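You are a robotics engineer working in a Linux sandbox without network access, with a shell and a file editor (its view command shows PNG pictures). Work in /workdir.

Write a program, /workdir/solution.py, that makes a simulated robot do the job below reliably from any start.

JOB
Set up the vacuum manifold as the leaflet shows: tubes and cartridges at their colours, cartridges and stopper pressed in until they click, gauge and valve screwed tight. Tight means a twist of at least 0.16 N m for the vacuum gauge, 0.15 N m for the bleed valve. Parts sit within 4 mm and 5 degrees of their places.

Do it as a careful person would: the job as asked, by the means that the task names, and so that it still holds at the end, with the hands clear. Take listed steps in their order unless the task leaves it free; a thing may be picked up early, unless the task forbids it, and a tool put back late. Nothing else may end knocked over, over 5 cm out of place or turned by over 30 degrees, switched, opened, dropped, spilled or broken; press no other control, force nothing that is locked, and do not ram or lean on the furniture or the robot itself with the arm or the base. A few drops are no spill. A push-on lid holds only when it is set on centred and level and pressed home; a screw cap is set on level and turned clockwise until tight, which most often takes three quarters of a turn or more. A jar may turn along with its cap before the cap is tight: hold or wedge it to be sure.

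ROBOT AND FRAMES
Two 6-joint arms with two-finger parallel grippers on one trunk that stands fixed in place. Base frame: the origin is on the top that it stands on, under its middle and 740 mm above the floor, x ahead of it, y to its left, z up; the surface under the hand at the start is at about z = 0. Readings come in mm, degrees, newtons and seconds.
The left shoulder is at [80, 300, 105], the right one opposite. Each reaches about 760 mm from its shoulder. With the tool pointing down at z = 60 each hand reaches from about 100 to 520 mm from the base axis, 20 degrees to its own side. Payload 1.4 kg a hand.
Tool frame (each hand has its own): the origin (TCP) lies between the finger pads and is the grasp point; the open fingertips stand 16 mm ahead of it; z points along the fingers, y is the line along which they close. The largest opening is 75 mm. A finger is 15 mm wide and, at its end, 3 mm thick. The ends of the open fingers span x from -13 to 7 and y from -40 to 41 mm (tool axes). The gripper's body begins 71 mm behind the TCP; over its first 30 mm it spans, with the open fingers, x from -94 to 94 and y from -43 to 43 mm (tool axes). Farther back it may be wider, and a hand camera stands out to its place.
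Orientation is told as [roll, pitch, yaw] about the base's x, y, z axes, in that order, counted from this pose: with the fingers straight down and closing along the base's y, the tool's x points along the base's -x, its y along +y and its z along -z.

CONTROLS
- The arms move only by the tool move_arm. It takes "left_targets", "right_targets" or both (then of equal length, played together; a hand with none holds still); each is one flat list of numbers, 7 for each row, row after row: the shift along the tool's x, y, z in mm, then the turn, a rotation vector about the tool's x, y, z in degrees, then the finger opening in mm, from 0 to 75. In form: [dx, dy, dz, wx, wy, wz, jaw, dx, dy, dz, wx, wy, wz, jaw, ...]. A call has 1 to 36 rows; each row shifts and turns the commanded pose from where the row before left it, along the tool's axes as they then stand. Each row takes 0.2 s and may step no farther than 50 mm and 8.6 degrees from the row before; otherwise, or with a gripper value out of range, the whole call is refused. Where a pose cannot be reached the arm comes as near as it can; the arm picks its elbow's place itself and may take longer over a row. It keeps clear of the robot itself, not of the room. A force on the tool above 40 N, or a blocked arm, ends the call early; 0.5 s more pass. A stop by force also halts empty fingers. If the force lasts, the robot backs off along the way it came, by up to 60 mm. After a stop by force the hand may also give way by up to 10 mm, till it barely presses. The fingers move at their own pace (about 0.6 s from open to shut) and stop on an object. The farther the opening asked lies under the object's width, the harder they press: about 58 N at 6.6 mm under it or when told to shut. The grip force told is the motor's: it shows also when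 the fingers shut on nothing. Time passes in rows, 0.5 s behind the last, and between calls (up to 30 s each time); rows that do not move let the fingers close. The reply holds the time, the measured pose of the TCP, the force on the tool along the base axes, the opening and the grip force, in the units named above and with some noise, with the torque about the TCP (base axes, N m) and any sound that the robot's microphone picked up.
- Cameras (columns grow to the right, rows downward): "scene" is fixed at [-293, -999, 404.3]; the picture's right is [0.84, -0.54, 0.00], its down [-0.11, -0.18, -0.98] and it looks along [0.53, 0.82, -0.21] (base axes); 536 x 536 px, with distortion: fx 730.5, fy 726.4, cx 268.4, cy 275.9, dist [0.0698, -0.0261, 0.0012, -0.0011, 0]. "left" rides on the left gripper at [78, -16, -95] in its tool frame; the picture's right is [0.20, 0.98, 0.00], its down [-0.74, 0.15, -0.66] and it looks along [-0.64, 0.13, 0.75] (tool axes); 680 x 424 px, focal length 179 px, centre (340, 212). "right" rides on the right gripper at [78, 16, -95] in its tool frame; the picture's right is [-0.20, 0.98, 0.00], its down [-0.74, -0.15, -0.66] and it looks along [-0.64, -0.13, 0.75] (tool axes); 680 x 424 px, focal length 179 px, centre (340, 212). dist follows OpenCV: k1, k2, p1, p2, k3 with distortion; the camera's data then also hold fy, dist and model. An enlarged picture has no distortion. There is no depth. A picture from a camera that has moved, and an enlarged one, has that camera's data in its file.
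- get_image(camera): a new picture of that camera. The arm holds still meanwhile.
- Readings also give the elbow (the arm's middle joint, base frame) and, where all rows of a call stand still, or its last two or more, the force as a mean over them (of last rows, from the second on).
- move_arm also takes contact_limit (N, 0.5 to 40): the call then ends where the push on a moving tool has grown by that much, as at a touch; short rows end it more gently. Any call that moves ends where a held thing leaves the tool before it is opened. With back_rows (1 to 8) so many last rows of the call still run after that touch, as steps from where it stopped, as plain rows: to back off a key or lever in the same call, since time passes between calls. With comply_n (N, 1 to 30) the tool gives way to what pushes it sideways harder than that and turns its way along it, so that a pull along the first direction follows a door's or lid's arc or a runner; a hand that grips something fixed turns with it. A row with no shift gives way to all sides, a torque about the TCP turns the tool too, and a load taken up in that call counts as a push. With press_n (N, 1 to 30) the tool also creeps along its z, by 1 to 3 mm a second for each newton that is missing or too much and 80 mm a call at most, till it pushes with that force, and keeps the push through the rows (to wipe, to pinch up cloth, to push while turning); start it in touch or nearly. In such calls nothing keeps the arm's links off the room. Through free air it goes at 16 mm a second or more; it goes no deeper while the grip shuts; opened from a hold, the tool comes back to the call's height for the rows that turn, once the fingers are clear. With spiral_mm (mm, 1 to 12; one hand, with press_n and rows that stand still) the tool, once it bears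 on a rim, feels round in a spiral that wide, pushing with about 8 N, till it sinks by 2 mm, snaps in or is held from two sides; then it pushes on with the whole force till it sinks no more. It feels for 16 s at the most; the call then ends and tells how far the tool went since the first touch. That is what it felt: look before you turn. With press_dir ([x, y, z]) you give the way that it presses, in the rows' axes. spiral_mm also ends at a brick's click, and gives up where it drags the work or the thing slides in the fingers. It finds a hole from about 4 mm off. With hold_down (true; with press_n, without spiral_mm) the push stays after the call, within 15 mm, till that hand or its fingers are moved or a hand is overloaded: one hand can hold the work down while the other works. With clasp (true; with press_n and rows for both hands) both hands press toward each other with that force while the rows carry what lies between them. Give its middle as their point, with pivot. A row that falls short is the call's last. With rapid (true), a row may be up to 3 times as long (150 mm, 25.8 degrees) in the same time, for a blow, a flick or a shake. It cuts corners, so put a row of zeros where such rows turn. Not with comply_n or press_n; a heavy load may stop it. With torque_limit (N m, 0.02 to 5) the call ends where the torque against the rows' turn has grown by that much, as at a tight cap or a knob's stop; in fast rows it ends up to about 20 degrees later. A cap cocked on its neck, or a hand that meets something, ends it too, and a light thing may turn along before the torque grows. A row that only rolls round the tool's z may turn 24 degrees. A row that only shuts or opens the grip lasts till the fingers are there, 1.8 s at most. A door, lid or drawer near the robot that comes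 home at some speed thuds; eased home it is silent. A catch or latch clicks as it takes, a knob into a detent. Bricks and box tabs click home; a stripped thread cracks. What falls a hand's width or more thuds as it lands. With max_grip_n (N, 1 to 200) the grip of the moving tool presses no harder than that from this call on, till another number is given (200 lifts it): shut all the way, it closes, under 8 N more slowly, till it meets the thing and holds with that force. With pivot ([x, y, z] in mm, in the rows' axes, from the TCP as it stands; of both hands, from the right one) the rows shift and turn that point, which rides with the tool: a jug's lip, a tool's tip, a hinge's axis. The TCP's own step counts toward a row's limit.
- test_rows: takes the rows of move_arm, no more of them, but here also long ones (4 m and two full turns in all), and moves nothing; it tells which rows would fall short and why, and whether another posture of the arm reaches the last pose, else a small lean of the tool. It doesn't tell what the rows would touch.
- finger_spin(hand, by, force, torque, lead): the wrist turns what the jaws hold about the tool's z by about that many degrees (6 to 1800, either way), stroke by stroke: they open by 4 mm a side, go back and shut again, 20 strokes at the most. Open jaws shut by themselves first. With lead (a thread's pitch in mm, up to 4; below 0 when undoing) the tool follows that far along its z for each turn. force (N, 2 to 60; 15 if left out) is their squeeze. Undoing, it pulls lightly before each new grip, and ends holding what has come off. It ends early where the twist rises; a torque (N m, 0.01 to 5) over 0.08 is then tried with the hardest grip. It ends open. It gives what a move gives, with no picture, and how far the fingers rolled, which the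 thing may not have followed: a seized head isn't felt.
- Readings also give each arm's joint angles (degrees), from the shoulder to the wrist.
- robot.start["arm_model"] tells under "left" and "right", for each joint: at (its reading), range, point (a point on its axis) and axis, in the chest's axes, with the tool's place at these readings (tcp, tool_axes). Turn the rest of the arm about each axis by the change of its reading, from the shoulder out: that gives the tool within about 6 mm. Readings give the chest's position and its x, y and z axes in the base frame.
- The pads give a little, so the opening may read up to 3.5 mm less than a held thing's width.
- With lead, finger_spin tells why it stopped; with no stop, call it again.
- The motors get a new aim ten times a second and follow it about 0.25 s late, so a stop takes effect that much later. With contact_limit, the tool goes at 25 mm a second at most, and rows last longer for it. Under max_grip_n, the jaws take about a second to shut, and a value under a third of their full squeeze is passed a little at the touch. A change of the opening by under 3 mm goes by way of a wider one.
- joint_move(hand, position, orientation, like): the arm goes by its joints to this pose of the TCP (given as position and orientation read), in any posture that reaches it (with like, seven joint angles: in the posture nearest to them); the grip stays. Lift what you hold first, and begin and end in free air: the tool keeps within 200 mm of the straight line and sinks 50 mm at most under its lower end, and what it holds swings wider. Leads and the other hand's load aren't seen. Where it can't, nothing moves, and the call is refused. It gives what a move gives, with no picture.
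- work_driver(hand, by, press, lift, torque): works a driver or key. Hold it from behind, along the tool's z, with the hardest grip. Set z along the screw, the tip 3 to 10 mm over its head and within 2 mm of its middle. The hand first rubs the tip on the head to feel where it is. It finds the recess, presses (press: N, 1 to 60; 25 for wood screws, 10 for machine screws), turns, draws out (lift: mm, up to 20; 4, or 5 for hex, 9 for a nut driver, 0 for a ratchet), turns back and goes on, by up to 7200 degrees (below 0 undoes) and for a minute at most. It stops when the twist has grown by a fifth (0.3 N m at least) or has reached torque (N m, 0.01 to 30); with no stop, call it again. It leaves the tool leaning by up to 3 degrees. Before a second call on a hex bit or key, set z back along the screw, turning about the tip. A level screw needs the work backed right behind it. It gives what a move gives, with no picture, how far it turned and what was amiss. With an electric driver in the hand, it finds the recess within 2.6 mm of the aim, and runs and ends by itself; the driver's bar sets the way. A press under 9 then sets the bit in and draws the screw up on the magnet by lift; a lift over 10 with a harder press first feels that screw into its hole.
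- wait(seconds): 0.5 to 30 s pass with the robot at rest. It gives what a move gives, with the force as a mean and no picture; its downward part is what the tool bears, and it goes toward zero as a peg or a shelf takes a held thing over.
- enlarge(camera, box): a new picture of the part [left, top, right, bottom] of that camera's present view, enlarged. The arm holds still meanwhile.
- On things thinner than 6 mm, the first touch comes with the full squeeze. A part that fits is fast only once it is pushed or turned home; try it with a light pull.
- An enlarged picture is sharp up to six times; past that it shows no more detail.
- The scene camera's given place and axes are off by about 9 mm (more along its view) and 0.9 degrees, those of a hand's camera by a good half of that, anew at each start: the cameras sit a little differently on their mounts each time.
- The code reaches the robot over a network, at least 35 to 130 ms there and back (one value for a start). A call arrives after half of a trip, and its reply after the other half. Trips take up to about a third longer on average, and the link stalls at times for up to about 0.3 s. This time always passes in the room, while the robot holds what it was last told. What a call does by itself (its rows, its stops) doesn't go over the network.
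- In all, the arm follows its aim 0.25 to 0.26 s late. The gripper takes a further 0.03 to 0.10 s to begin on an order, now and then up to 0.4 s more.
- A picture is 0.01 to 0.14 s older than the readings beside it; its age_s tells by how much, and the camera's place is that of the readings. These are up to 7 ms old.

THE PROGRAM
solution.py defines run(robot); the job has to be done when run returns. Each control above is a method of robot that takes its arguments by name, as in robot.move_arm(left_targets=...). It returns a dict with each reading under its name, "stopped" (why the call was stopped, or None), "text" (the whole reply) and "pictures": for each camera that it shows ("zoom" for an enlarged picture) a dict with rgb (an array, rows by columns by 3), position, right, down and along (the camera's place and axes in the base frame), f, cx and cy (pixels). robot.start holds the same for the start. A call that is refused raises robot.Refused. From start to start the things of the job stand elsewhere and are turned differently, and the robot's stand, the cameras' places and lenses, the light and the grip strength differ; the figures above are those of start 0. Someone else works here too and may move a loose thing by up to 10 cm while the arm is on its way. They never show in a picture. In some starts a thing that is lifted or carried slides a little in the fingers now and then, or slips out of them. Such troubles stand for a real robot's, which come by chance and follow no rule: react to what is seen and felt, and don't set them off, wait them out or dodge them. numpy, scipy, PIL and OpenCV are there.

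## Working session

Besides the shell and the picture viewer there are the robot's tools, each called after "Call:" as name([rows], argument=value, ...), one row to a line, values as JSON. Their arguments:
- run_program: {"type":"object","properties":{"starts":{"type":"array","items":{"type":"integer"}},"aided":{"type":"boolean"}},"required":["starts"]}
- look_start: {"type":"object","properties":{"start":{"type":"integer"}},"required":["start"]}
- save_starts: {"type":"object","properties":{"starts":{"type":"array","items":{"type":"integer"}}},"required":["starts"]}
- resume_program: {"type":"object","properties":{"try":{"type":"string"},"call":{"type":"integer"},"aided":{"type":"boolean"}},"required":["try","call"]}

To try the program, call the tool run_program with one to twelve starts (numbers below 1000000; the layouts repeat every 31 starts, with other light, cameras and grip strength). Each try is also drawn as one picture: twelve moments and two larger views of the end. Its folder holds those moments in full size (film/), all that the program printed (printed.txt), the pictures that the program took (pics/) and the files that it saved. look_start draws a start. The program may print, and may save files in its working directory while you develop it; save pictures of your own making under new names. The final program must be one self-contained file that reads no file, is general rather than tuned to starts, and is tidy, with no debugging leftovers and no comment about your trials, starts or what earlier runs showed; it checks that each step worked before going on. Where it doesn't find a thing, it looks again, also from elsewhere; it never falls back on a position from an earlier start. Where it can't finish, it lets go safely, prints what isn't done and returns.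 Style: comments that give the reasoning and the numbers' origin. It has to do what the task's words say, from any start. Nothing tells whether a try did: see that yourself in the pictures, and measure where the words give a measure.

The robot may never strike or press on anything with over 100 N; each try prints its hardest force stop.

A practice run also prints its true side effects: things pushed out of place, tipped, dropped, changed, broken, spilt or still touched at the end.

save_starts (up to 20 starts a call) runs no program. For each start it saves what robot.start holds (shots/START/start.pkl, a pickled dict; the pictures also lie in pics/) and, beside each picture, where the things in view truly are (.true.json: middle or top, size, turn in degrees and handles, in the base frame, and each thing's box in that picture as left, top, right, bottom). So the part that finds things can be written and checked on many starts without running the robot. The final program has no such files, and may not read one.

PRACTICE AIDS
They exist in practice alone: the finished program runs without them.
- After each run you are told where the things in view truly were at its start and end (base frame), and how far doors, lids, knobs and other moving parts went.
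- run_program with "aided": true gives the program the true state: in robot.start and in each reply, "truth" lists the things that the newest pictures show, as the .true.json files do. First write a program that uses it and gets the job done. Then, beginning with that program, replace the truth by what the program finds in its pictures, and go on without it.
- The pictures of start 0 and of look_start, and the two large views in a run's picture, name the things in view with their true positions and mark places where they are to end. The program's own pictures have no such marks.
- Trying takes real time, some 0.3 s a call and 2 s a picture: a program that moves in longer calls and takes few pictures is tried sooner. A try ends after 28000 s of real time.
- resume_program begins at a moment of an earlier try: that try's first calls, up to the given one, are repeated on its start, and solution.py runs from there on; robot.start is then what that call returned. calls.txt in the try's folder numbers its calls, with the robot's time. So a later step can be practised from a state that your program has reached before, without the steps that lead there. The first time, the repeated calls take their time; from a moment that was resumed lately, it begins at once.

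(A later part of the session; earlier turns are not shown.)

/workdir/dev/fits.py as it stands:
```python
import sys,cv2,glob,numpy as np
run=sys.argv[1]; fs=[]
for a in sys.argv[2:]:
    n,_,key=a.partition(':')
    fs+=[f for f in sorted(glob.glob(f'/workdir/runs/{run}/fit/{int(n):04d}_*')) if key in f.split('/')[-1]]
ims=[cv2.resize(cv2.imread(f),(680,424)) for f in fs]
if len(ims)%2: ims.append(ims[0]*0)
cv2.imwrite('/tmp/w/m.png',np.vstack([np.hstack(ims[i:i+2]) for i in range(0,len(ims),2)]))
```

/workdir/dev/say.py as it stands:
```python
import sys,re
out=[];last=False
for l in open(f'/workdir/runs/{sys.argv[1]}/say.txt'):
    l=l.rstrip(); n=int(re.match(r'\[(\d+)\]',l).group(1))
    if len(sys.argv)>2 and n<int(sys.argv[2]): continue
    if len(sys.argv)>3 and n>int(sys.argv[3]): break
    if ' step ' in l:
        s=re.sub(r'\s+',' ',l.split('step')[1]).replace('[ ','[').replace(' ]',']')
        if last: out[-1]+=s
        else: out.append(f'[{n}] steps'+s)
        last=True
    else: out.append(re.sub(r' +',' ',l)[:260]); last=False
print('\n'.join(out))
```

```bash
cd /workdir && cat src/a_geo.py | sed -n 90,214p; cat src/c_parts.py
```

```text
def angle_between(a, b):
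    return np.degrees(np.arccos(np.clip((unit(a) * unit(b)).sum(-1), -1, 1)))


def wrap(angle):
    return (angle + 180) % 360 - 180


def heading(v):
    return math.degrees(math.atan2(v[1], v[0]))


def upright(x, y, z, yaw):
    return slide(x, y, z) @ turn(Z, yaw)


def levelled(pose, z):
    """The upright pose at height z that is nearest to the given one."""
    return upright(pose[0, 3], pose[1, 3], z, heading(pose[:3, 0]))


def align(a, b):
    """The smallest rotation that takes direction a to direction b."""
    return turn(unit(np.cross(a, b)), angle_between(a, b))


def between(a, b, count):
    """Poses on the straight way from a (left out) to b."""
    t = np.arange(1, count + 1)[:, None] / count
    spin = Rotation.from_rotvec(t * log6(inv(a) @ b)[3:]).as_matrix()
    return frame(a[:3, :3] @ spin, a[:3, 3] + t * (b[:3, 3] - a[:3, 3]))


def distance(a, b):
    """How far apart two poses are: mm, degrees."""
    x = log6(inv(a) @ b)
    return norm(x[..., :3], axis=-1), np.degrees(norm(x[..., 3:], axis=-1))


def corners(lo, hi):
    return np.array(list(itertools.product(*zip(lo, hi))), float)


def hull(points):
    """Outward planes (normal, offset) of the convex hull."""
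    return np.unique(ConvexHull(points).equations.round(5), axis=0)


def hidden(points, eye, solids, shrink=0.25):
    """Which points have one of the convex solids between them and the eye."""
    out = np.zeros(len(points), bool)
    for planes in solids:
        a = points @ planes[:, :3].T + planes[:, 3] + shrink
        b = (eye - points) @ planes[:, :3].T
        t = -a / np.where(abs(b) < 1e-9, 1e-9, b)
        out |= np.maximum(np.where(b < 0, t, 0).max(1), 0) < np.minimum(np.where(b >= 0, t, 1).min(1), 1)
    return out


# ---------------------------------------------------------------------------------------------
# Arm kinematics. Link lengths and joint ranges are those of the robot's arm_model.
# side is +1 for the left arm and -1 for the right, which is its mirror image.

JOINT_LOW = vec(-148, -88, 2, -88, 2, -118)
JOINT_HIGH = vec(173, 118, 175, 88, 178, 118)
UPPER_ARM, FOREARM, FOREARM_RISE, WRIST = 264.0, 245.0, 60.0, 74.0
FLANGE_TO_TOOL = slide(166.3, 0, -43.96) @ turn(Y, 90)
TOOL_DOWN = turn(Y, 180)


def arm_base(side):
    return vec(60, 300 * side, 105)


def joint_axes(side):
    """Each joint's axis in the frame of the link that it moves."""
    return [-side * Z, Y, Y, Y, side * Z, -side * X]


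def links(side, q):
    """Frames of the six links, each with its origin on its joint, and of the tool."""
    offsets = [arm_base(side), (20, 0, 0), (0, 0, UPPER_ARM), (FOREARM, 0, FOREARM_RISE), (WRIST, 0, 0), (0, 0, 0)]
    angles = np.moveaxis(q - vec(0, 0, 90, 0, 90, 0), -1, 0)
    frames = [EYE]
    for offset, axis, angle in zip(offsets, joint_axes(side), angles):
        frames.append(frames[-1] @ slide(offset) @ turn(axis, angle))
    return frames[1:] + [frames[-1] @ FLANGE_TO_TOOL]


def forward(side, q):
    return links(side, q)[6]


def inverse(side, pose):
    """Joint angles (elbow up) for a tool pose; NaN beyond the arm's length."""
    flange = pose @ inv(FLANGE_TO_TOOL)
    w = flange[..., :3, 3] - arm_base(side)
    swing = np.arctan2(w[..., 1], w[..., 0])
    r = turn(Z, -np.degrees(swing)) @ flange
    pitch = np.arctan2(-r[..., 2, 0], r[..., 0, 0])
    pitch = np.where(pitch < -2, pitch + 2 * np.pi, pitch)
    out = np.hypot(w[..., 0], w[..., 1]) - 20 - WRIST * np.cos(pitch)
    up = w[..., 2] + WRIST * np.sin(pitch)
    length = math.hypot(FOREARM, FOREARM_RISE)
    cosine = (out ** 2 + up ** 2 - UPPER_ARM ** 2 - length ** 2) / (2 * UPPER_ARM * length)
    bend = np.arccos(np.where(abs(cosine) <= 1, cosine, np.nan))
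    shoulder = np.arctan2(out, up) - np.arctan2(length * np.sin(bend), UPPER_ARM + length * np.cos(bend))
    elbow = bend + math.atan2(FOREARM_RISE, FOREARM)
    return np.degrees(np.stack([-side * swing, shoulder, elbow, pitch - shoulder - elbow + np.pi / 2,
                                side * np.arcsin(np.clip(r[..., 1, 0], -1, 1)) + np.pi / 2,
                                -side * np.arctan2(-r[..., 1, 2], r[..., 1, 1])], -1))


def margin(q):
    """Degrees to the nearest joint limit. The elbow also keeps off its stretched position (13.8)."""
    low = np.maximum(JOINT_LOW, vec(-148, -88, 22, -88, 12, -118))
    high = np.minimum(JOINT_HIGH, vec(173, 118, 175, 88, 168, 118))
    return np.nan_to_num(np.minimum(q - low, high - q).min(-1), nan=-99)


def nominal_camera(side):
    """Pose of the hand's camera in the tool frame, from the robot's description."""
    u, _, v = np.linalg.svd(np.array([[0.203 * side, 0.9792, 0], [-0.7384, 0.153 * side, -0.6568],
                                      [-0.6432, 0.1332 * side, 0.7541]]).T)
    return frame(u @ v, (78.3, -16.3 * side, -94.7))
# ---------------------------------------------------------------------------------------------
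# The things of the job. All sizes were measured on the parts, from enlarged pictures.
# Large things have their origin under their middle, x along their length and the labels at -y.
# Slim parts have it at the tip that goes in first, with z up their axis.

PORTS = vec(-85, -51, -17, 17, 51, 85)  # x of the lid's ports; the rack's holes lie under the first five
PORT_Y = -19.0
TANK_TOP, TANK_FLOOR = 120.0, 8.0
LID_LIP, LID_TOP = 6.0, 18.0
RACK_TOP, RACK_FLOOR = 61.5, 2.5
BLOCK_TOP, STAND_TOP, STAND_FLOOR = 24.0, 36.0, 4.0
STAND_HOLES = vec(-88, -44, 0, 44, 88)
SOCKET = 41.0  # how far a cartridge's tip is above that of the stopcock in which it sits
THREADS = {"gauge": (-76, 24), "valve": (76, 24)}  # in the lid
POCKETS = {"gauge": (-45, 24.3), "valve": (45, 24.3)}  # in the block
LEVER = np.array([(0, -9.3, z) for z in (23.5, 36, 37.5, 39, 40.5)])  # points on a stopcock's lever


def rack_model():
    m = Model(2.5)
    m.box((-100, -41, RACK_TOP - 2.5), (100, 41, RACK_TOP))
    m.box((-97, -41, 16), (97, 41, 18.5), edges=False)
    for lo, hi in ((-100, -97), (97, 100)):
        m.box((lo, -41, 0), (hi, 41, RACK_TOP - 2.5), edges=False)
    for x, y in itertools.product((-100, 100), (-41, 41)):
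        m.line((x, y, 0), (x, y, RACK_TOP), 3)
    m.cone(RACK_TOP, 104.4, 8.65, rims=(1, 1), place=slide(0, 14, 0))
    m.marks = [((x, -34.25, RACK_TOP), colour) for x, colour in zip(PORTS, COLOURS)]
    for x in PORTS[:5]:
        m.ring(slide(x, PORT_Y, 0), RACK_TOP, 8.6)
        m.rectangle(x, -34.25, RACK_TOP, 21.3, 8.4)
    m.bulk = [(slide(0, 0, RACK_TOP / 2), vec(100, 41, RACK_TOP / 2), 0.0), m.bulk[-1]]
    return m


def lid_model():
    m = Model(3.0)
    m.box((-114, -54, LID_LIP), (114, 54, LID_TOP))
    m.box((-25.3, 8.5, LID_TOP), (25.3, 21.5, 43), edges=False)
    m.gap = 1.6
    for x, y, radius in [(x, PORT_Y, 3.3) for x in PORTS] + [(*THREADS["gauge"], 5.25), (*THREADS["valve"], 4.2)]:
        m.ring(slide(x, y, 0), LID_TOP, radius)
    m.gap = 2.2
    m.marks = [((x, -45.1, LID_TOP), colour) for x, colour in zip(PORTS, COLOURS)]
    for x in PORTS[:5]:
        m.rectangle(x, -45.1, LID_TOP, 21.5, 9.3)
    return m


def tank_model():
    """Of the clear tank only the outer contour shows reliably, and that faintly. Its corners are round."""
    m = Model(3.0, faint=1.0)
    for z in (0, TANK_TOP):
        m.rectangle(0, 0, z, 222, 102, trim=10)
    for x, y in itertools.product((-104, 104), (-44, 44)):
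        m.cone(0, TANK_TOP, 7, rims=(0, 0), place=slide(x, y, 0), opaque=False)
    m.contour, m.bulk = [hull(np.vstack(m.pieces))], []
    for s in (1, -1):
        m.box((-111, s * 47.5 - 3.5, 0), (111, s * 47.5 + 3.5, TANK_TOP), edges=False, opaque=False)
        m.box((s * 107.5 - 3.5, -51, 0), (s * 107.5 + 3.5, 51, TANK_TOP), edges=False, opaque=False)
    return m


def block_model():
    """The flat block in which gauge and valve come."""
    m = Model(3.0)
    m.box((-118, -48, 0), (118, 48, BLOCK_TOP))
    m.gap = 1.2
    m.marks = [((x, -28, BLOCK_TOP), "black") for x in range(-100, 101, 40)]
    for (x, y, z), _ in m.marks:
        m.ring(slide(x, y, 0), z, 3.5)
    return m


def stand_model():
    """The stand with the tubes in its back row and cartridges in its front row."""
    m = Model(3.0)
    m.box((-108, -44, 0), (108, 44, STAND_TOP))
    m.gap = 1.8
    for x, y in itertools.product(STAND_HOLES, (-24, 24)):
        m.ring(slide(x, y, 0), STAND_TOP, 8.3)
    m.marks = [((x, 24, 88), None) for x in STAND_HOLES]  # the tubes' bands, in any order
    return m


def slim(m, length, rests, patch, small=(0.004, 0.012)):
    """rests: the ways in which the part lies, as (tip height, tilt, roll).

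    patch: paint, z and area (mm2) of the patch by which it is first spotted.
    """
    m.length, m.patch, m.small = length, patch, small
    m.rests = [slide(0, 0, z) @ turn(Y, tilt) @ turn(Z, roll) for z, tilt, roll in rests]
    return m


def tube_model(colour):
    m = Model(1.2)
    m.cone(0, 8, 4, 7.9, rims=(0, 0), opaque=False)
    m.cones, m.bowls = [], [(vec(0, 0, 7.9), 7.9)]
    m.cone(8, 74, 7.9, rims=(0, 0), opaque=False)
    m.cone(74, 94, 8.0, paint=colour)
    m.cone(94, 99.4, 7.9, rims=(0, 1), opaque=False)
    return slim(m, 100, [(8, 90, 0)], (colour, 84, 320))


def cartridge_model(colour):
    m = Model(1.0)
    m.cone(0, 1.5, 1.5, 2.1, rims=(1, 0))
    m.cone(1.5, 8, 2.1, rims=(0, 0))
    m.cone(8, 11, 4.8, 7.75, rims=(1, 0))
    m.cone(11, 28, 7.75, rims=(0, 0), paint="white")
    m.cone(28, 48, 7.75, rims=(0, 0))
    m.cone(48, 70, 7.85, paint=colour)
    m.cone(70, 74, 7.75, rims=(0, 0))
    m.cone(74, 76, 10.4, rims=(1, 1))
    return slim(m, 76, [(7.3, 87.6, 0)], (colour, 59, 340))


def stopcock_model():
    """The lever is on the -y end of the cross barrel."""
    m = Model(0.9)
    m.cone(0, 4.7, 1.7, 3.2, rims=(1, 0))
    m.cone(4.7, 19, 3.2, rims=(0, 1), paint="white")
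    m.cone(19, 48, 6.52, rims=(1, 0), paint="white")
    m.cone(48, 49, 6.52, 5.5, rims=(0, 1))
    m.cone(-11, 11, 4.5, place=slide(0, 0, 30) @ turn(X, -90))
    m.box((-1.3, -11, 22.5), (1.3, -7.2, 42), edges=False)
    m.spots(LEVER, (0, 0, 0), "orange", 1)
    return slim(m, 49, [(6.5, 90, roll) for roll in (-10, 10, 170, 190)], ("white", 30, 480), (0.005, 0.007))


def stopper_model():
    m = Model(0.9, layer="dark")
    m.cone(0, 4.7, 1.7, 3.2, rims=(1, 0))
    m.cone(4.7, 19, 3.2, rims=(0, 0), paint="black")
    m.cone(19, 40, 7.4, paint="black")
    m.spots(corners((-4, -4, 40), (4, 4, 40)), Z, "black", 1)
    return slim(m, 40, [(7.4, 90, 0)], ("black", 26, 460), (0.0, 0.03))


def valve_model():
    m = Model(1.0, layer="brass")
    m.cone(0, 1.8, 3.0, 3.9, rims=(1, 0))
    m.cone(1.8, 10, 3.9, rims=(0, 0))
    m.cone(10, 24, 7.0, rims=(1, 0), paint="yellow")
    m.cone(24, 41, 12.8, paint="yellow")
    m.cone(41, 54, 4.2, rims=(0, 0), paint="yellow")
    m.cone(54, 60, 4.5, 3.5, rims=(0, 1))
    m.spots(corners((-7, -7, 41), (7, 7, 41)), Z, "yellow", 3)
    return slim(m, 60, [(12.9, 90, 0)], ("yellow", 32, 800), (0.008, 0.015))


def gauge_model():
    m = Model(1.2)
    m.cone(0, 1.8, 4.0, 4.95, rims=(1, 0))
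    m.cone(1.8, 10, 4.95, rims=(0, 0))
    m.cone(10, 30, 7.6, rims=(0, 0))
    m.cone(30, 32, 19, 21, rims=(1, 1))
    m.cone(32, 52, 21, rims=(0, 1))
    m.cone(52, 54, 21, 19, rims=(0, 1))
    return slim(m, 54, [(21, 90, 0), (54, 180, 0)], ("black", 42, 1200), (0.012, 0.012))


def finger_model(side):
    """Outline of the fully open fingers, in the frame of the nominal camera."""
    m, back = Model(0.8), inv(nominal_camera(side))
    for s in (1, -1):
        inner = [(5, 0, 16.5), (-4, 0, 16.5)], [(-8.5, 0, 13), (-19.4, 0, 0), (-26.7, 0, -11), (-34.8, 0, -22)]
        outer = [(7, 2.5, 12), (6.8, 6.55, -10)], [(7.6, 8.3, -17), (8.1, 17.4, -40)]
        tip = [(6.3, 0.2, 15.5), (6.3, 2.2, 15.5)]
        for chain in (*inner, *outer, tip):
            m.gap = 0.25 if chain is tip else 0.8
            ends = put(back, [(x, s * (37.5 + y), z) for x, y, z in chain])
            for a, b in zip(ends, ends[1:]):
                m.line(a, b, 0.3)
    return m


# A finger is a wedge: at each z it reaches from x = 7 back to the given x, with the given thickness.
FINGER = [(16, -5, 2.7), (-5, -24, 6), (-14, -32, 7.5), (-22, -42, 11), (-30, -62, 15), (-38, -96, 19), (-56, -96, 22)]
PALM = (-96, -43, -100), (8, 43, -55)


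def hand_pieces(opening):
    """Corners of the convex pieces that the gripper is made of, in the tool frame."""
    pieces = [np.array([(x, s * (opening / 2 + y), z) for z, back, thick in FINGER[a:b]
                        for x in (7, back) for y in (0, thick)], float)
              for s in (1, -1) for a, b in ((0, 3), (2, 5), (4, 7))]
    return pieces + [corners(*PALM), corners((-75, -30, -200), (-13, 30, -100))]
```

```bash
cd /workdir && python3 dev/say.py 025_start2 175 240; python3 dev/say.py 025_start1 480 520; ls runs/025_start2/fit | tail -n +1 | wc -l
```

```text
[177] fit 91 stand g0.95 n379 p0.00 [ 416.3 -268.2 -0.9]
[177] residual 6.6
[178] fit 92 green tube g0.67 n181 p0.83 [ 437.7 -180.3 4.1]
[178] moved by [ 0. 0.2 -1.8] tilt 0.3
[179] steps [-0.3 -0.2 0.4] [-0.1 1.6 0.4] [0.1 0.7 -0.6] [-0.1 -0.8 0.9] [0.7 0. -1.1]
[184] closed 15.0 of 15.8 grip 19.8
[186] fit 93 held green tube g0.83 n207 p0.00 [ 438.1 -181.7 48.2]
[186] grip changed [ 0.9 0.1 -0.6] [-0.1 1.5 0.5] tip [-2.7 1.8 -0.5]
[188] fit 94 held green tube g0.84 n205 p0.00 [301.3 26.9 125.5]
[188] grip changed [-0.2 0.1 0.2] [-0.1 -0.7 0.2] tip [-0. -1.5 0.1]
[189] fit 95 rack g0.95 n239 p0.00 [317.9 11.1 6.7]
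[189] residual 3.4
[191] steps [0.3 0.8 0.4] [1.1 -0. -0.9]
[193] fit 96 held green tube g0.68 n205 p0.00 [301. 25.9 75.9]
[193] grip changed [-0.3 -0.1 0.4] [-0. -0.4 0.1] tip [-0.2 -1.1 0.1]
[193] fit 96 aim rack g0.83 n206 p0.00 [317.4 10.1 7.3]
[193] aim changed [-1.2 -0.3 -0.2]
[194] steps [0.3 -0. -0.7] [0.4 0.2 0.6] [-0.1 -0.2 -0.5] [-0.4 -0.4 -0.2] [-0.4 0.4 -0.1] [-1. 0.4 0.3] [-0.8 -0.3 0.5] [-0.7 0.1 0.3] [-0.7 -0.5 1.]
[205] fit 97 rack g0.62 n478 p0.00 [318.7 8.3 8.4]
[206] fit 98 green tube g0.71 n128 p0.07 [298.4 28. 12.3]
[206] TROUBLE the green tube does not show where it was left
[209] fit 99 rack g0.94 n609 p0.00 [319. 9.9 6.9]
[209] residual 1.8
[211] fit 100 rack g0.87 n371 p0.00 [319. 10.5 7.4]
[211] residual 2.4
[212] fit 101 green tube g0.84 n176 p0.00 [299.5 26.9 10.8]
[214] fit 102 rack g0.95 n644 p0.00 [318.3 9.8 7.9]
[214] residual 1.8
[215] fit 103 green tube g0.53 n186 p0.20 [299.2 26.2 11.4]
[219] fit 105 ('tube', 'green') g0.26 n216 p0.33 [355.9 0.2 76.8]
[222] fit 107 ('tube', 'green') g0.33 n222 p0.13 [375.3 13.1 77.1]
[222] fit 107 ('tube', 'green') g0.32 n222 p0.13 [375.2 13. 77.1]
[224] fit 108 ('tube', 'green') g0.31 n233 p0.07 [303. 97.4 77.1]
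[231] fit 113 lid g0.99 n437 p0.00 [415.5 268.4 -0.3]
[232] fit 114 rack g0.92 n681 p0.00 [318.1 11.8 9.4]
[233] fit 115 block g0.90 n261 p0.00 [ 253.5 -243.6 2.4]
[234] fit 116 tank g0.92 n292 p0.00 [315.6 -4.3 -16. ]
[240] fit 121 lid g0.97 n343 p0.00 [414. 268.9 -1. ]
[480] steps [0.6 -0.9 1.7] [-0.6 -1.1 -1.9]
[482] fit 296 held yellow tube g0.74 n210 p0.00 [305.1 158.9 74.7]
[482] grip changed [-0. -0.1 0.1] [-0. 2.3 0.1] tip [-3. -1.6 -0. ] SLIP
[482] fit 296 aim rack g0.93 n489 p0.00 [328.3 110.1 7.8]
[482] aim changed [ 1. -0.3 0.2]
[483] steps [-1.4 0.3 -1.8] [-1.7 0.9 -0.1] [0.4 1.8 2.4] [1.9 3.8 4.6]
[487] wiggled [2.9 2.3 3.3]
[487] BLOCKED
[489] steps [2.7 -0.3 2.9] [0.4 -0.5 -2.5]
[491] fit 297 held yellow tube g0.63 n206 p0.00 [309.1 160.6 74. ]
[491] grip changed [-0.6 -0.3 0.8] [ 0.1 0.9 -0.1] tip [-0.1 -0.5 -0.1]
[491] fit 297 aim rack g0.93 n475 p0.00 [328.4 110.3 7.6]
[491] aim changed [ 1.1 -0.1 0. ]
[492] steps [-1.2 0.4 -1.2] [-0.3 -0.1 0.1] [-1.3 0.4 -0.8] [-0.9 0.8 0.1] [-1.6 0.7 0.3] [-1.3 0.3 -0.2] [-1.3 0.5 0.8] [-1.6 0.7 1.9]
[502] fit 298 rack g0.87 n605 p0.00 [327.2 111.4 7.6]
[502] residual 3.2
[503] fit 299 yellow tube g0.67 n214 p0.00 [308.9 161.9 11.8]
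[503] TROUBLE the yellow tube does not show where it was left
[506] fit 300 rack g0.90 n646 p0.00 [327. 110.2 6.9]
[506] residual 2.7
[508] fit 301 rack g0.84 n335 p0.00 [327.9 110.9 6.8]
[508] residual 1.9
[509] fit 302 yellow tube g0.87 n183 p0.42 [309.3 161.3 11.2]
[511] fit 303 rack g0.84 n361 p0.00 [327.6 113.5 3.7]
[511] residual 6.7
[512] fit 304 yellow tube g0.81 n207 p0.13 [309.7 164.5 8.8]
[516] fit 306 ('tube', 'yellow') g0.17 n265 p0.53 [329.8 90.4 76.3]
[519] fit 308 ('tube', 'yellow') g0.28 n245 p0.22 [366.6 221.9 76.1]
311
```

```bash
cd /workdir && python3 dev/fits.py 025_start2 98 101 103 96:held && cp /tmp/w/m.png /tmp/w/m1.png && python3 dev/fits.py 025_start1 299 302 304 297:held; sed -n 1,130p src/b_vision.py
```

```text
# ---------------------------------------------------------------------------------------------
# Pictures and the fitting of outlines

COLOURS = ("red", "yellow", "green", "blue", "purple")  # from left to right in the leaflet

# Hue, its tolerance and the least saturation of each paint. The table has the blue bands' hue
# at less than half their saturation.
PAINTS = {"red": (0, 11, 0.45), "orange": (22, 9, 0.45), "yellow": (42, 13, 0.5), "green": (137, 30, 0.35),
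          "blue": (219, 14, 0.6), "purple": (272, 24, 0.35)}


class Shot:
    """A picture, white-balanced, with its camera and the layers that are derived from it."""

    def __init__(self, picture, gains):
        self.rgb, self.gains, self.f = picture["rgb"], gains, picture["f"]
        self.centre = vec(picture["cx"], picture["cy"]) - 0.5
        self.size = vec(*self.rgb.shape[1::-1])
        u, _, v = np.linalg.svd(np.array([picture["right"], picture["down"], picture["along"]]).T)
        self.read = frame(u @ v, picture["position"])
        self.cam = self.read
        self.screens = []  # convex solids, in the camera's frame, that hide what lies behind them
        self.cache = {}

    def pixels(self, local):
        return self.centre + self.f * local[..., :2] / np.maximum(local[..., 2:], 1)

    def project(self, points):
        return self.pixels(put(inv(self.cam), points))

    def inside(self, uv, border=0):
        return (uv >= border).all(-1) & (uv < self.size - 1 - border).all(-1)

    def sees(self, points, border=0):
        local = put(inv(self.cam), points)
        return (local[:, 2] > 20) & self.inside(self.pixels(local), border) & ~hidden(
            local, np.zeros(3), self.screens, -1.0)

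    def on_plane(self, uv, z):
        """Where the sight lines through the pixels meet the height z."""
        flat = (np.asarray(uv, float) - self.centre) / self.f
        rays = np.concatenate([flat, np.ones_like(flat[..., :1])], -1) @ self.cam[:3, :3].T
        return self.cam[:3, 3] + rays * (z - self.cam[2, 3]) / np.minimum(rays[..., 2:], -1e-3)

    def sample(self, layer, uv):
        ij = np.clip(np.rint(uv), 0, self.size - 1).astype(int)
        return layer[ij[..., 1], ij[..., 0]]

    def cached(self, key, make):
        if key not in self.cache:
            self.cache[key] = make()
        return self.cache[key]

    @property
    def image(self):
        return self.cached("image", lambda: cv2.GaussianBlur(self.rgb * self.gains.astype("f"), (0, 0), 0.7))

    @property
    def hsv(self):
        return self.cached("hsv", lambda: cv2.cvtColor(self.image + 4, cv2.COLOR_RGB2HSV))

    @property
    def blueness(self):
        """About 0.3 on the table, in its shadows too, and 0 on what is grey."""
        return self.cached("blueness", lambda: np.log((self.image[..., 2] + 4) / (self.image[..., 0] + 4)))

    @property
    def shade(self):
        """Brightness relative to the table nearby, which takes out exposure and broad shadows."""
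        def make():
            grey = self.image.mean(2) + 4
            table = self.mask("table")[::8, ::8].astype("f")
            total = cv2.GaussianBlur(table * grey[::8, ::8], (0, 0), 5) + 0.02 * np.median(grey)
            return grey / cv2.resize(total / (cv2.GaussianBlur(table, (0, 0), 5) + 0.02), grey.shape[::-1])
        return self.cached("shade", make)

    def mask(self, paint):
        def make():
            hue, saturation = self.hsv[..., 0], self.hsv[..., 1]
            if paint in PAINTS:
                middle, width, least = PAINTS[paint]
                return (abs(wrap(hue - middle)) < width) & (saturation > least) & (self.hsv[..., 2] > 40)
            if paint == "table":
                return (abs(hue - 210) < 22) & (saturation > 0.13) & (saturation < 0.58) & (self.hsv[..., 2] > 45)
            if paint == "bare":  # shiny things mirror the table's colour, but are not as even
                grey = np.log(self.image.mean(2) + 4)
                slope = np.hypot(*(cv2.Sobel(grey, -1, a, 1 - a, scale=1 / 8) for a in (1, 0)))
                return cv2.morphologyEx((self.mask("table") & (slope < 0.04)).astype("u1"), cv2.MORPH_OPEN,
                                        np.ones((6, 6), "u1")) > 0
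            if paint == "white":
                return (saturation < 0.17) & (self.shade > 1.12)
            return (abs(self.blueness) < 0.14) & (self.shade < 0.78)
        return self.cached(paint, make)

    def layer(self, name):
        """What edges are sought in. For ribbed parts it is a matte, in which the ribs vanish."""
        def make():
            if name == "brass":
                matte = np.clip(0.15 - self.blueness / 0.7, 0, 1)
            else:
                matte = np.clip(np.maximum((self.blueness - 0.05) / 0.15, (self.shade - 0.7) / 0.3), 0, 1)
            return np.repeat(cv2.GaussianBlur(120 * matte, (0, 0), 0.8)[..., None], 3, 2).astype("f")
        return self.image if name == "rgb" else self.cached(name, make)

    def edge_maps(self, name, step, faint=0.06):
        """Edge evidence (0..1) in eight directions, at every step-th pixel."""
        def make():
            small = cv2.resize(cv2.GaussianBlur(self.layer(name), (0, 0), 0.4 * step), None,
                               fx=1 / step, fy=1 / step, interpolation=cv2.INTER_AREA)
            gx, gy = (cv2.Sobel(np.log(small + 25), -1, a, 1 - a, scale=0.25) for a in (1, 0))
            xx, yy, xy = (gx * gx).mean(2), (gy * gy).mean(2), (gx * gy).mean(2)
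            energy = xx + yy + 1e-12
            strength, maps = energy / (energy + faint ** 2), []
            for a in np.arange(8) * np.pi / 4:
                m = strength * np.maximum(((xx - yy) * math.cos(a) + 2 * xy * math.sin(a)) / energy, 0) ** 2
                maps.append(0.5 * cv2.dilate(m, np.ones((3, 3), "u1")) + 0.5 * cv2.GaussianBlur(m, (0, 0), 0.8))
            return np.array(maps)
        return self.cached((name, step, faint), make)

    def blobs(self, paint, least, without=None):
        """Centres and areas of the patches of a paint."""
        mask = self.mask(paint) if without is None else self.mask(paint) & ~without
        _, _, stats, centres = cv2.connectedComponentsWithStats(mask.astype("u1"))
        keep = 1 + np.flatnonzero(stats[1:, 4] >= least)
        return centres[keep], stats[keep, 4]


class Model:
    """A thing's shape, built from boxes and cones: edges to fit, paints to check, room that it takes."""
```

View /tmp/w/m1.png

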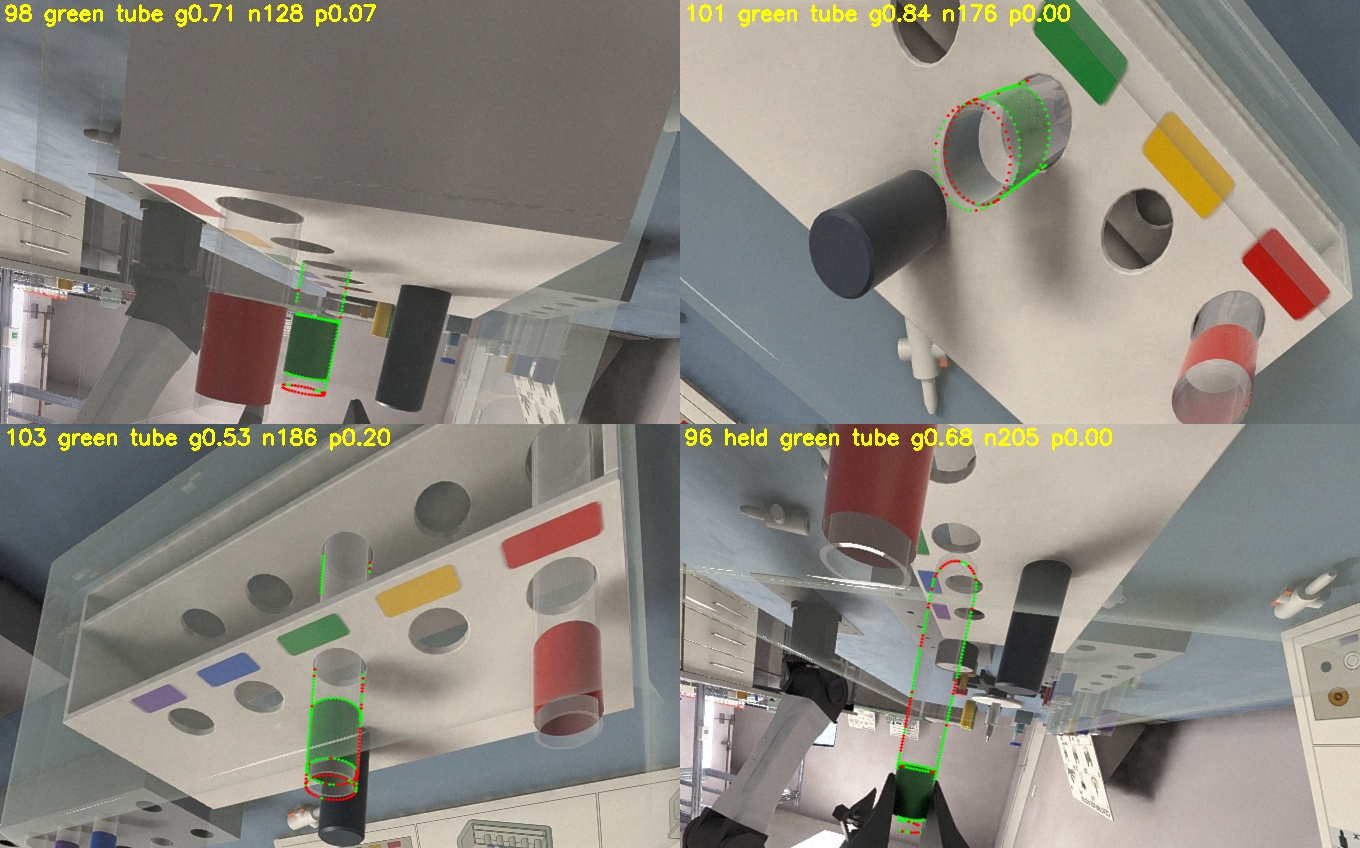

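View /tmp/w/m.png

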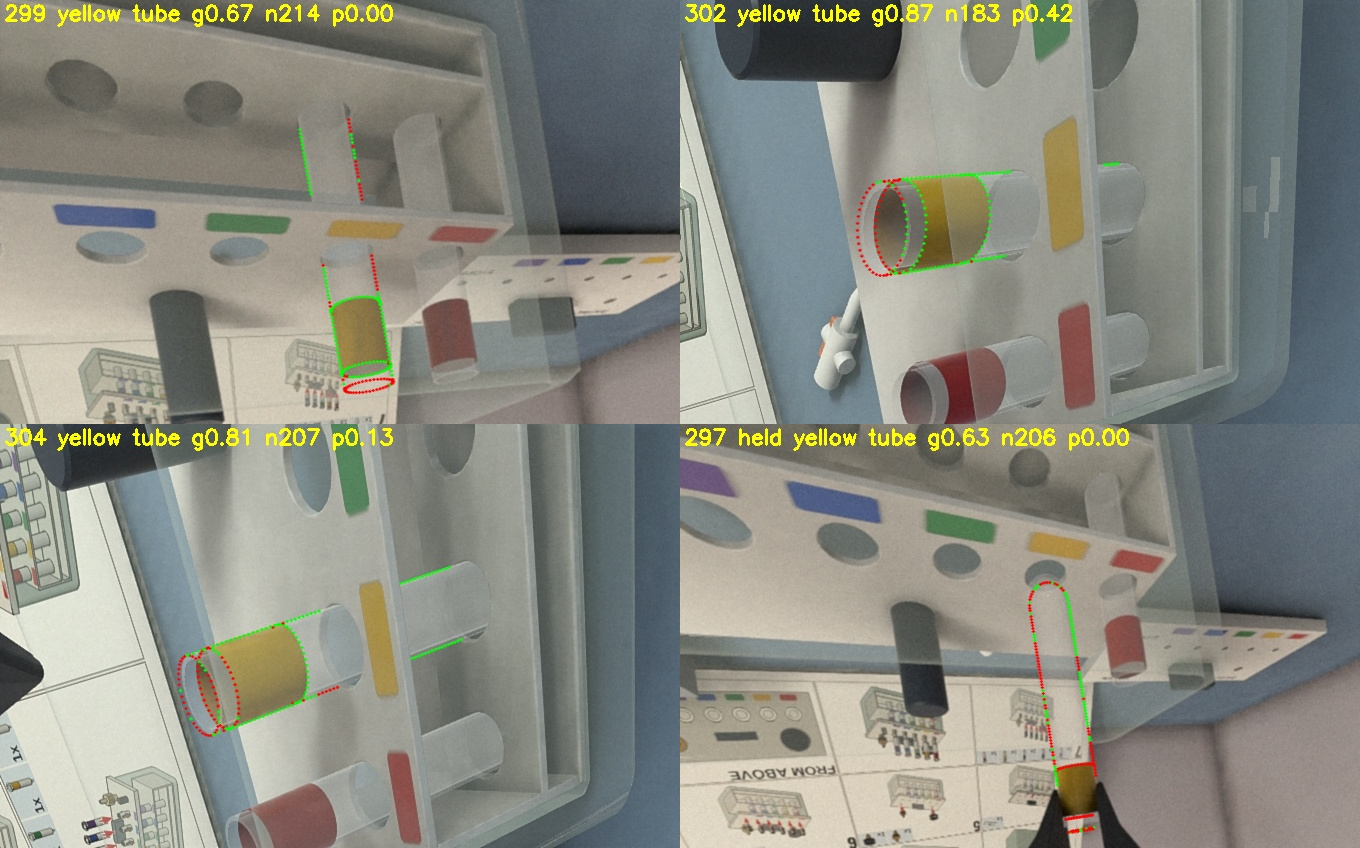

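```bash
cd /workdir && sed -n 130,317p src/b_vision.py; cat src/d_calib.py
```

```text
    def __init__(self, gap, layer="rgb", faint=2.0):
        self.gap, self.layer, self.faint = gap, layer, faint
        self.small = (0.0, 0.0)  # blur and ribs make it look smaller than it is: by what share, and the spread of that
        self.points, self.tangents, self.cones, self.bowls = [], [], [], []
        self.pieces, self.solids = [], []  # corners of each convex piece; planes of the opaque ones
        self.contour = [] if layer == "rgb" else self.solids  # solids of which only the outer contour shows
        self.bulk = []  # (frame, half sizes, corner radius) of each piece, for clearances
        self.paints = []  # (points, their normals, paint, weight)

    def line(self, a, b, trim=0.8):
        a, b = vec(*a), vec(*b)
        length = norm(b - a)
        trim = min(trim, length / 4)
        steps = np.linspace(trim, length - trim, max(2, int(length / self.gap)))
        self.points.append(a + steps[:, None] * unit(b - a))
        self.tangents.append(np.tile(unit(b - a), (len(steps), 1)))

    def rectangle(self, x, y, z, length, width, trim=2.0):
        ends = [(x + a * length / 2, y + b * width / 2, z) for a, b in ((-1, -1), (1, -1), (1, 1), (-1, 1))]
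        for a, b in zip(ends, ends[1:] + ends[:1]):
            self.line(a, b, trim)

    def ring(self, place, z, radius):
        a = np.linspace(0, 2 * np.pi, max(10, int(6.3 * radius / self.gap)), endpoint=False)
        self.points.append(put(place, np.c_[radius * np.cos(a), radius * np.sin(a), 0 * a + z]))
        self.tangents.append(np.c_[-np.sin(a), np.cos(a), 0 * a] @ place[:3, :3].T)

    def piece(self, points, opaque):
        self.pieces.append(points)
        if opaque:
            self.solids.append(hull(points))

    def box(self, lo, hi, edges=True, opaque=True):
        lo, hi, ends = vec(*lo), vec(*hi), corners(lo, hi)
        self.piece(ends, opaque)
        self.bulk.append((slide((lo + hi) / 2), (hi - lo) / 2, 0.0))
        for i, k in itertools.product(range(8), (1, 2, 4)):
            if edges and not i & k and norm(ends[i] - ends[i | k]) > 5:
                self.line(ends[i], ends[i | k], 2)

    def cone(self, z0, z1, r0, r1=None, rims=(1, 1), place=EYE, opaque=True, paint=None):
        r1 = r0 if r1 is None else r1
        self.cones.append((place, z0, z1, r0, r1))
        a = np.arange(12) * np.pi / 6
        self.piece(put(place, np.vstack([np.c_[r * np.cos(a), r * np.sin(a), 0 * a + z]
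                                         for r, z in ((r0, z0), (r1, z1))])), opaque)
        radius = max(r0, r1)
        self.bulk.append((place @ slide(0, 0, (z0 + z1) / 2), vec(radius, radius, (z1 - z0) / 2), radius))
        for drawn, z, r in zip(rims, (z0, z1), (r0, r1)):
            if drawn:
                self.ring(place, z, r)
        if paint:
            normals = np.repeat(np.c_[np.cos(a), np.sin(a), 0 * a], 3, 0)
            spots = normals * r0 * 0.9 + np.outer(np.tile(np.linspace(z0, z1, 5)[1:-1], 12), Z)
            self.paints.append((put(place, spots), normals @ place[:3, :3].T, paint, 1 if paint == "white" else 3))

    def spots(self, points, normal, paint, weight):
        self.paints.append((np.array(points, float), np.tile(vec(*normal), (len(points), 1)), paint, weight))

    def edges(self, eye):
        """The edge points seen from the eye and their directions, with the cones' silhouettes."""
        points, tangents = list(self.points), list(self.tangents)
        for place, z0, z1, r0, r1 in self.cones:
            e, slope = put(inv(place), eye), (r1 - r0) / (z1 - z0)
            cosine = (r0 + slope * (e[2] - z0)) / math.hypot(e[0], e[1])
            if abs(cosine) < 1:
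                count = max(2, int((z1 - z0) / self.gap))
                z = z0 + (z1 - z0) * (np.arange(count) + 0.5) / count
                for a in math.atan2(e[1], e[0]) + vec(1, -1) * math.acos(cosine):
                    out = vec(math.cos(a), math.sin(a), 0)
                    points.append(put(place, np.outer(r0 + slope * (z - z0), out) + np.outer(z, Z)))
                    tangents.append(np.tile(place[:3, :3] @ unit(slope * out + Z), (count, 1)))
        for centre, radius in self.bowls:  # lower halves of balls
            ray, a = unit(eye - centre), np.linspace(0, 2 * np.pi, int(8 * radius / self.gap))[:, None]
            out = np.cos(a) * unit(np.cross(ray, Z)) + np.sin(a) * unit(np.cross(ray, np.cross(ray, Z)))
            points.append((centre + radius * out)[out[:, 2] < 0])
            tangents.append(np.cross(ray, out)[out[:, 2] < 0])
        points, tangents = np.vstack(points), np.vstack(tangents)
        seen = ~hidden(2 * points - eye, eye, self.contour) if self.contour else ~hidden(points, eye, self.solids)
        return points[seen], tangents[seen]


def outline(model, shot, pose):
    """The model's visible edge points: in its own frame, in pixels, and their normals in the picture."""
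    local = inv(shot.cam) @ pose
    points, tangents = model.edges(inv(local)[:3, 3])
    ahead = put(local, points)
    uv = shot.pixels(ahead)
    along = shot.pixels(ahead + 0.1 * tangents @ local[:3, :3].T) - uv
    keep = (ahead[:, 2] > 20) & shot.inside(uv, 3) & (norm(along, axis=1) * ahead[:, 2] > 0.02 * shot.f)
    keep[keep] = ~hidden(ahead[keep], np.zeros(3), shot.screens, -1.0)
    along = unit(along[keep])
    return points[keep], uv[keep], np.c_[along[:, 1], -along[:, 0]]


def snap(image, uv, normals, reach):
    """For each point, the offset along its normal of the best edge within reach px, and its strength."""
    step = 0.5 if reach < 5 else 1.0
    offsets, across = np.arange(-reach - 2, reach + 2.01, step), np.c_[-normals[:, 1], normals[:, 0]]
    profile = 0
    for side in (-1.5, 0, 1.5):
        at = ((uv + side * across)[:, None] + offsets[:, None] * normals[:, None]).astype("f")
        profile = profile + cv2.remap(image, at[..., 0], at[..., 1], cv2.INTER_LINEAR,
                                      borderMode=cv2.BORDER_REPLICATE) / 3
    k = int(1 / step)
    slope, offsets = norm(profile[:, 2 * k:] - profile[:, :-2 * k], axis=2) / 3.46, offsets[k:-k]
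    peak = (slope[:, 1:-1] >= slope[:, 2:]) & (slope[:, 1:-1] > slope[:, :-2])
    score = np.where(peak, np.sqrt(slope[:, 1:-1]) * np.exp(-(offsets[1:-1] / reach) ** 2), 0)
    best, rows = score.argmax(1) + 1, np.arange(len(uv))
    a, b, c = slope[rows, best - 1], slope[rows, best], slope[rows, best + 1]
    fine = np.clip(0.5 * (a - c) / np.minimum(a - 2 * b + c, -1e-6), -0.5, 0.5)
    return offsets[best] + step * fine, np.where(score.max(1) > 0, b, 0)


def shifted(model, shot, pose, reach, step=2):
    """(score, pose) after the shift across the picture, within reach px, that best meets the edges."""
    points, uv, normals = outline(model, shot, pose)
    if len(points) < 10:
        return 0.0, pose
    k = int(reach / step) + 1
    maps = np.pad(shot.edge_maps(model.layer, step), ((0, 0), (k + 1, k + 1), (k + 1, k + 1)))
    directions = np.rint(np.arctan2(normals[:, 1], normals[:, 0]) * 8 / np.pi).astype(int) % 8
    total = np.zeros((2 * k + 1, 2 * k + 1), "f")
    for d, (u, v) in zip(directions, np.rint((uv + 0.5) / step - 0.5).astype(int) + 1):
        total += maps[d, v:v + 2 * k + 1, u:u + 2 * k + 1]
    v, u = np.unravel_index(total.argmax(), total.shape)
    depth = np.median(put(inv(shot.cam) @ pose, points)[:, 2])
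    return total.max() / len(points), slide(shot.cam[:3, :3] @ vec(u - k, v - k, 0) * step * depth / shot.f) @ pose


class Fit:
    """A fitted pose, the share of its edge points that meet an edge, their number, and its information."""

    def __init__(self, pose, good=0.0, count=0, information=None):
        self.pose, self.good, self.count, self.information = pose, good, count, information


def refine(model, shots, pose, prior, spread, axes=None, reaches=(8, 6, 4, 3, 2, 2)):
    """Robust least-squares fit of the outline to the pictures.

    The pose is drawn toward prior, with the given spread along and about the frame axes.
    """
    carry = adjoint(inv(prior) @ (prior if axes is None else axes)) * spread
    # What looks smaller seems to be farther away; that share of the fit is taken back at the end.
    ray, (small, unsure) = np.r_[-put(inv(prior), shots[0].cam[:3, 3]), 0, 0, 0], model.small
    ray[2] += getattr(model, "length", 0) / 2
    stiffness = np.linalg.inv(carry @ carry.T + unsure ** 2 * np.outer(ray, ray))
    prior, pose = prior @ exp6(small * ray), pose @ exp6(small * ray)
    for reach in reaches:
        rows, gaps, strengths = [], [], []
        for shot in shots:
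            points, uv, normals = outline(model, shot, pose)
            if len(points):
                gap, strength = snap(shot.layer(model.layer), uv, normals, reach)
                local = inv(shot.cam) @ pose
                p = put(local, points)
                pull = (np.c_[normals, -(normals * p[:, :2]).sum(1) / p[:, 2]] * shot.f / p[:, 2:]) @ local[:3, :3]
                rows.append(np.c_[pull, np.cross(points, pull)])
                gaps.append(gap)
                strengths.append(strength)
        if sum(map(len, gaps)) < 10:
            return Fit(pose)
        rows, gaps, strengths = np.vstack(rows), np.concatenate(gaps), np.concatenate(strengths)
        trust = strengths ** 2 / (strengths ** 2 + 4 * model.faint ** 2) / max(1, 0.15 * reach ** 2)
        x, away = np.zeros(6), log6(inv(prior) @ pose)
        for scale in reach * vec(1, 0.6, 0.35, 0.25):
            weighted = rows.T * trust / (1 + ((gaps - rows @ x) / scale) ** 2) ** 2
            information = weighted @ rows + stiffness
            x = np.linalg.solve(information, weighted @ gaps - stiffness @ away)
        pose = pose @ exp6(x)
    tolerance = np.maximum(1, (0.3 if model.layer == "rgb" else 0.6) * norm(rows[:, :3], axis=1))  # px
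    met = (abs(gaps - rows @ x) < tolerance) & (strengths > model.faint)
    small += unsure ** 2 * ray @ stiffness @ log6(inv(prior) @ pose)
    return Fit(pose @ exp6(-small * ray), met.mean(), len(met), information)


def paint_score(model, shot, poses):
    """For each pose, how well the spots of the model that face the camera show their paints (0..1)."""
    total = weights = 0
    for points, normals, paint, weight in model.paints:
        world = put(poses, points)
        facing = (unit(shot.cam[:3, 3] - world) * (put(poses, points + normals) - world)).sum(-1)
        seen = shot.sees(world.reshape(-1, 3)).reshape(world.shape[:-1]) & ((facing > 0.2) | ~normals.any(1))
        total = total + weight * (shot.sample(shot.mask(paint), shot.project(world)) & seen).sum(-1) / np.maximum(
            seen.sum(-1), 3)
        weights = weights + weight * np.minimum(seen.sum(-1) / 3, 1)
    return total / np.maximum(weights, 1.5)
# ---------------------------------------------------------------------------------------------
# Calibration. The readings come from the motors, so the cameras truly lie up to a centimetre and
# some degrees off. The error is modelled per arm as: an offset of each joint, a give of each
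# joint under the arm's weight, a shift and tilt of the base and a shift and turn of the camera.

JOINT_OFFSETS, GIVE, BASE, MOUNT, ARM_TERMS = slice(0, 6), slice(6, 10), slice(10, 15), slice(15, 21), 21
# Expected values and spreads; the gives (degrees per N m, joints 2 to 5) were measured on the arm.
ARM_MEAN = np.r_[np.zeros(6), 0.05, 0.05, 0.26, 0.53, np.zeros(11)]
ARM_SPREAD = np.r_[1.5, 1.5, 1.5, 1.5, 1.5, 2.5, 0.03, 0.03, 0.06, 0.1, 6, 6, 5, np.radians([0.8, 0.8]),
                   sigmas(5, 5, 6, 0.5, 0.5, 0.5)]
# Mass (kg) of each link from the upper arm on, and its middle in the link's frame.
MASSES = [(1.47, (0, 0, 132)), (0.98, (122, 0, 30)), (0.47, (59, 0, 35)), (0.40, (15, 0, 0)), (0.75, (81, 0, -6))]
ARM_NOISE = sigmas(0.3, 0.3, 0.3, 0.05, 0.05, 0.05)  # what this model leaves unexplained at the camera


def weight_torques(side, frames):
    """Torque (N m) of the arm's weight about each joint."""
    torques = np.zeros(frames[0].shape[:-2] + (6,))
    for j, axis in enumerate(joint_axes(side)):
        for k, (mass, middle) in enumerate(MASSES, 1):
            if k >= j:
                lever = put(frames[k], middle) - frames[j][..., :3, 3]
                torques[..., j] += mass * 9.81e-3 * (np.cross(lever, -Z) * (frames[j][..., :3, :3] @ axis)).sum(-1)
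    return torques


def correction(side, terms, q, slopes=False):
    """The motion that takes the hand from where it is read to where it is.

    With slopes, also its derivatives by the first 15 terms, as small motions in the base frame.
    """
    frames = links(side, q)
    torques = weight_torques(side, frames)
    offsets = terms[JOINT_OFFSETS] + np.r_[0, terms[GIVE], 0] * torques
    offsets[..., 4:] += 0.06 * np.tanh(torques[..., 4:] / 0.03)  # backlash of the two small motors
    foot = slide(arm_base(side) * (1, 1, 0))
    base = foot @ exp6(np.r_[terms[BASE], 0]) @ inv(foot)
    true = [base @ f for f in links(side, q + offsets)]
    motion = true[6] @ inv(frames[6])
    if not slopes:
        return motion
    joints = np.stack([adjoint(f)[..., 3:] @ np.radians(a) for f, a in zip(true, joint_axes(side))], -1)
    standing = np.broadcast_to(adjoint(foot)[:, :5], joints.shape[:-1] + (5,))
    return motion, np.concatenate([joints, joints[..., 1:5] * torques[..., None, 1:5], standing], -1)


class Calibration:
    """Least-squares estimate of both arms' errors and of where the landmarks stand."""

    def __init__(self):
        self.terms = {1: ARM_MEAN.copy(), -1: ARM_MEAN.copy()}
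        self.places, self.heights, self.sightings = [], [], []

    def camera(self, side, q, read):
        terms = self.terms[side]
        return correction(side, terms, q) @ read @ exp6(terms[MOUNT])

    def landmark(self, pose, z):
        """Registers a thing that stands upright at about the height z; returns its number."""
        self.places.append(levelled(pose, z))
        self.heights.append(z)
        return len(self.places) - 1

    def add(self, shot, number, fit):
        seen = inv(shot.cam) @ fit.pose
        spread = adjoint(inv(seen)) * ARM_NOISE
        weight = np.linalg.inv(np.linalg.cholesky(np.linalg.inv(fit.information) + spread @ spread.T))
        self.sightings.append((shot.side, shot.q, shot.read, number, seen, weight))

    def solve(self, rounds=3):
        """Returns each sighting's remaining error in standard deviations. Large ones count less."""
        sides, qs, reads, numbers, seen, weights = map(np.array, zip(*self.sightings))
        count = 2 * ARM_TERMS + 4 * len(self.places)
        errors = np.zeros(len(sides))
        for step in range(rounds):
            places = np.array(self.places)[numbers]
            rows, gaps = np.zeros((len(sides), 6, count)), np.zeros((len(sides), 6))
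            for first, side in ((0, 1), (ARM_TERMS, -1)):
                mine = np.flatnonzero(sides == side)
                if len(mine):
                    motion, slopes = correction(side, self.terms[side], qs[mine], slopes=True)
                    camera = motion @ reads[mine] @ exp6(self.terms[side][MOUNT])
                    gaps[mine] = log6(inv(camera @ seen[mine]) @ places[mine])
                    rows[mine, :, first:first + ARM_TERMS] = adjoint(inv(places[mine])) @ np.concatenate(
                        [slopes, adjoint(camera)], -1)
            for k, axis in enumerate((0, 1, 2, 5)):
                rows[np.arange(len(sides)), axis, 2 * ARM_TERMS + 4 * numbers + k] = -1
            rows, gaps = (weights @ rows).reshape(-1, count), (weights @ gaps[..., None]).ravel()
            # A landmark is free on the table; its height is known to about half a millimetre.
            spread = np.r_[ARM_SPREAD, ARM_SPREAD, np.tile((100, 100, 0.5, 1), len(self.places))]
            away = np.concatenate([self.terms[1] - ARM_MEAN, self.terms[-1] - ARM_MEAN]
                                  + [(0, 0, p[2, 3] - z, 0) for p, z in zip(self.places, self.heights)])
            for _ in range(3):
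                trusted = rows.T * np.repeat(1 / (1 + (errors / 5) ** 2), 6)
                x = np.linalg.solve(trusted @ rows + np.diag(spread ** -2), trusted @ gaps - away / spread ** 2)
                errors = norm((gaps - rows @ x).reshape(-1, 6), axis=1)
            self.terms[1] += x[:ARM_TERMS]
            self.terms[-1] += x[ARM_TERMS:2 * ARM_TERMS]
            for i, (dx, dy, dz, spin) in enumerate(x[2 * ARM_TERMS:].reshape(-1, 4)):
                self.places[i] = self.places[i] @ upright(dx, dy, dz, math.degrees(spin))
        return errors
```

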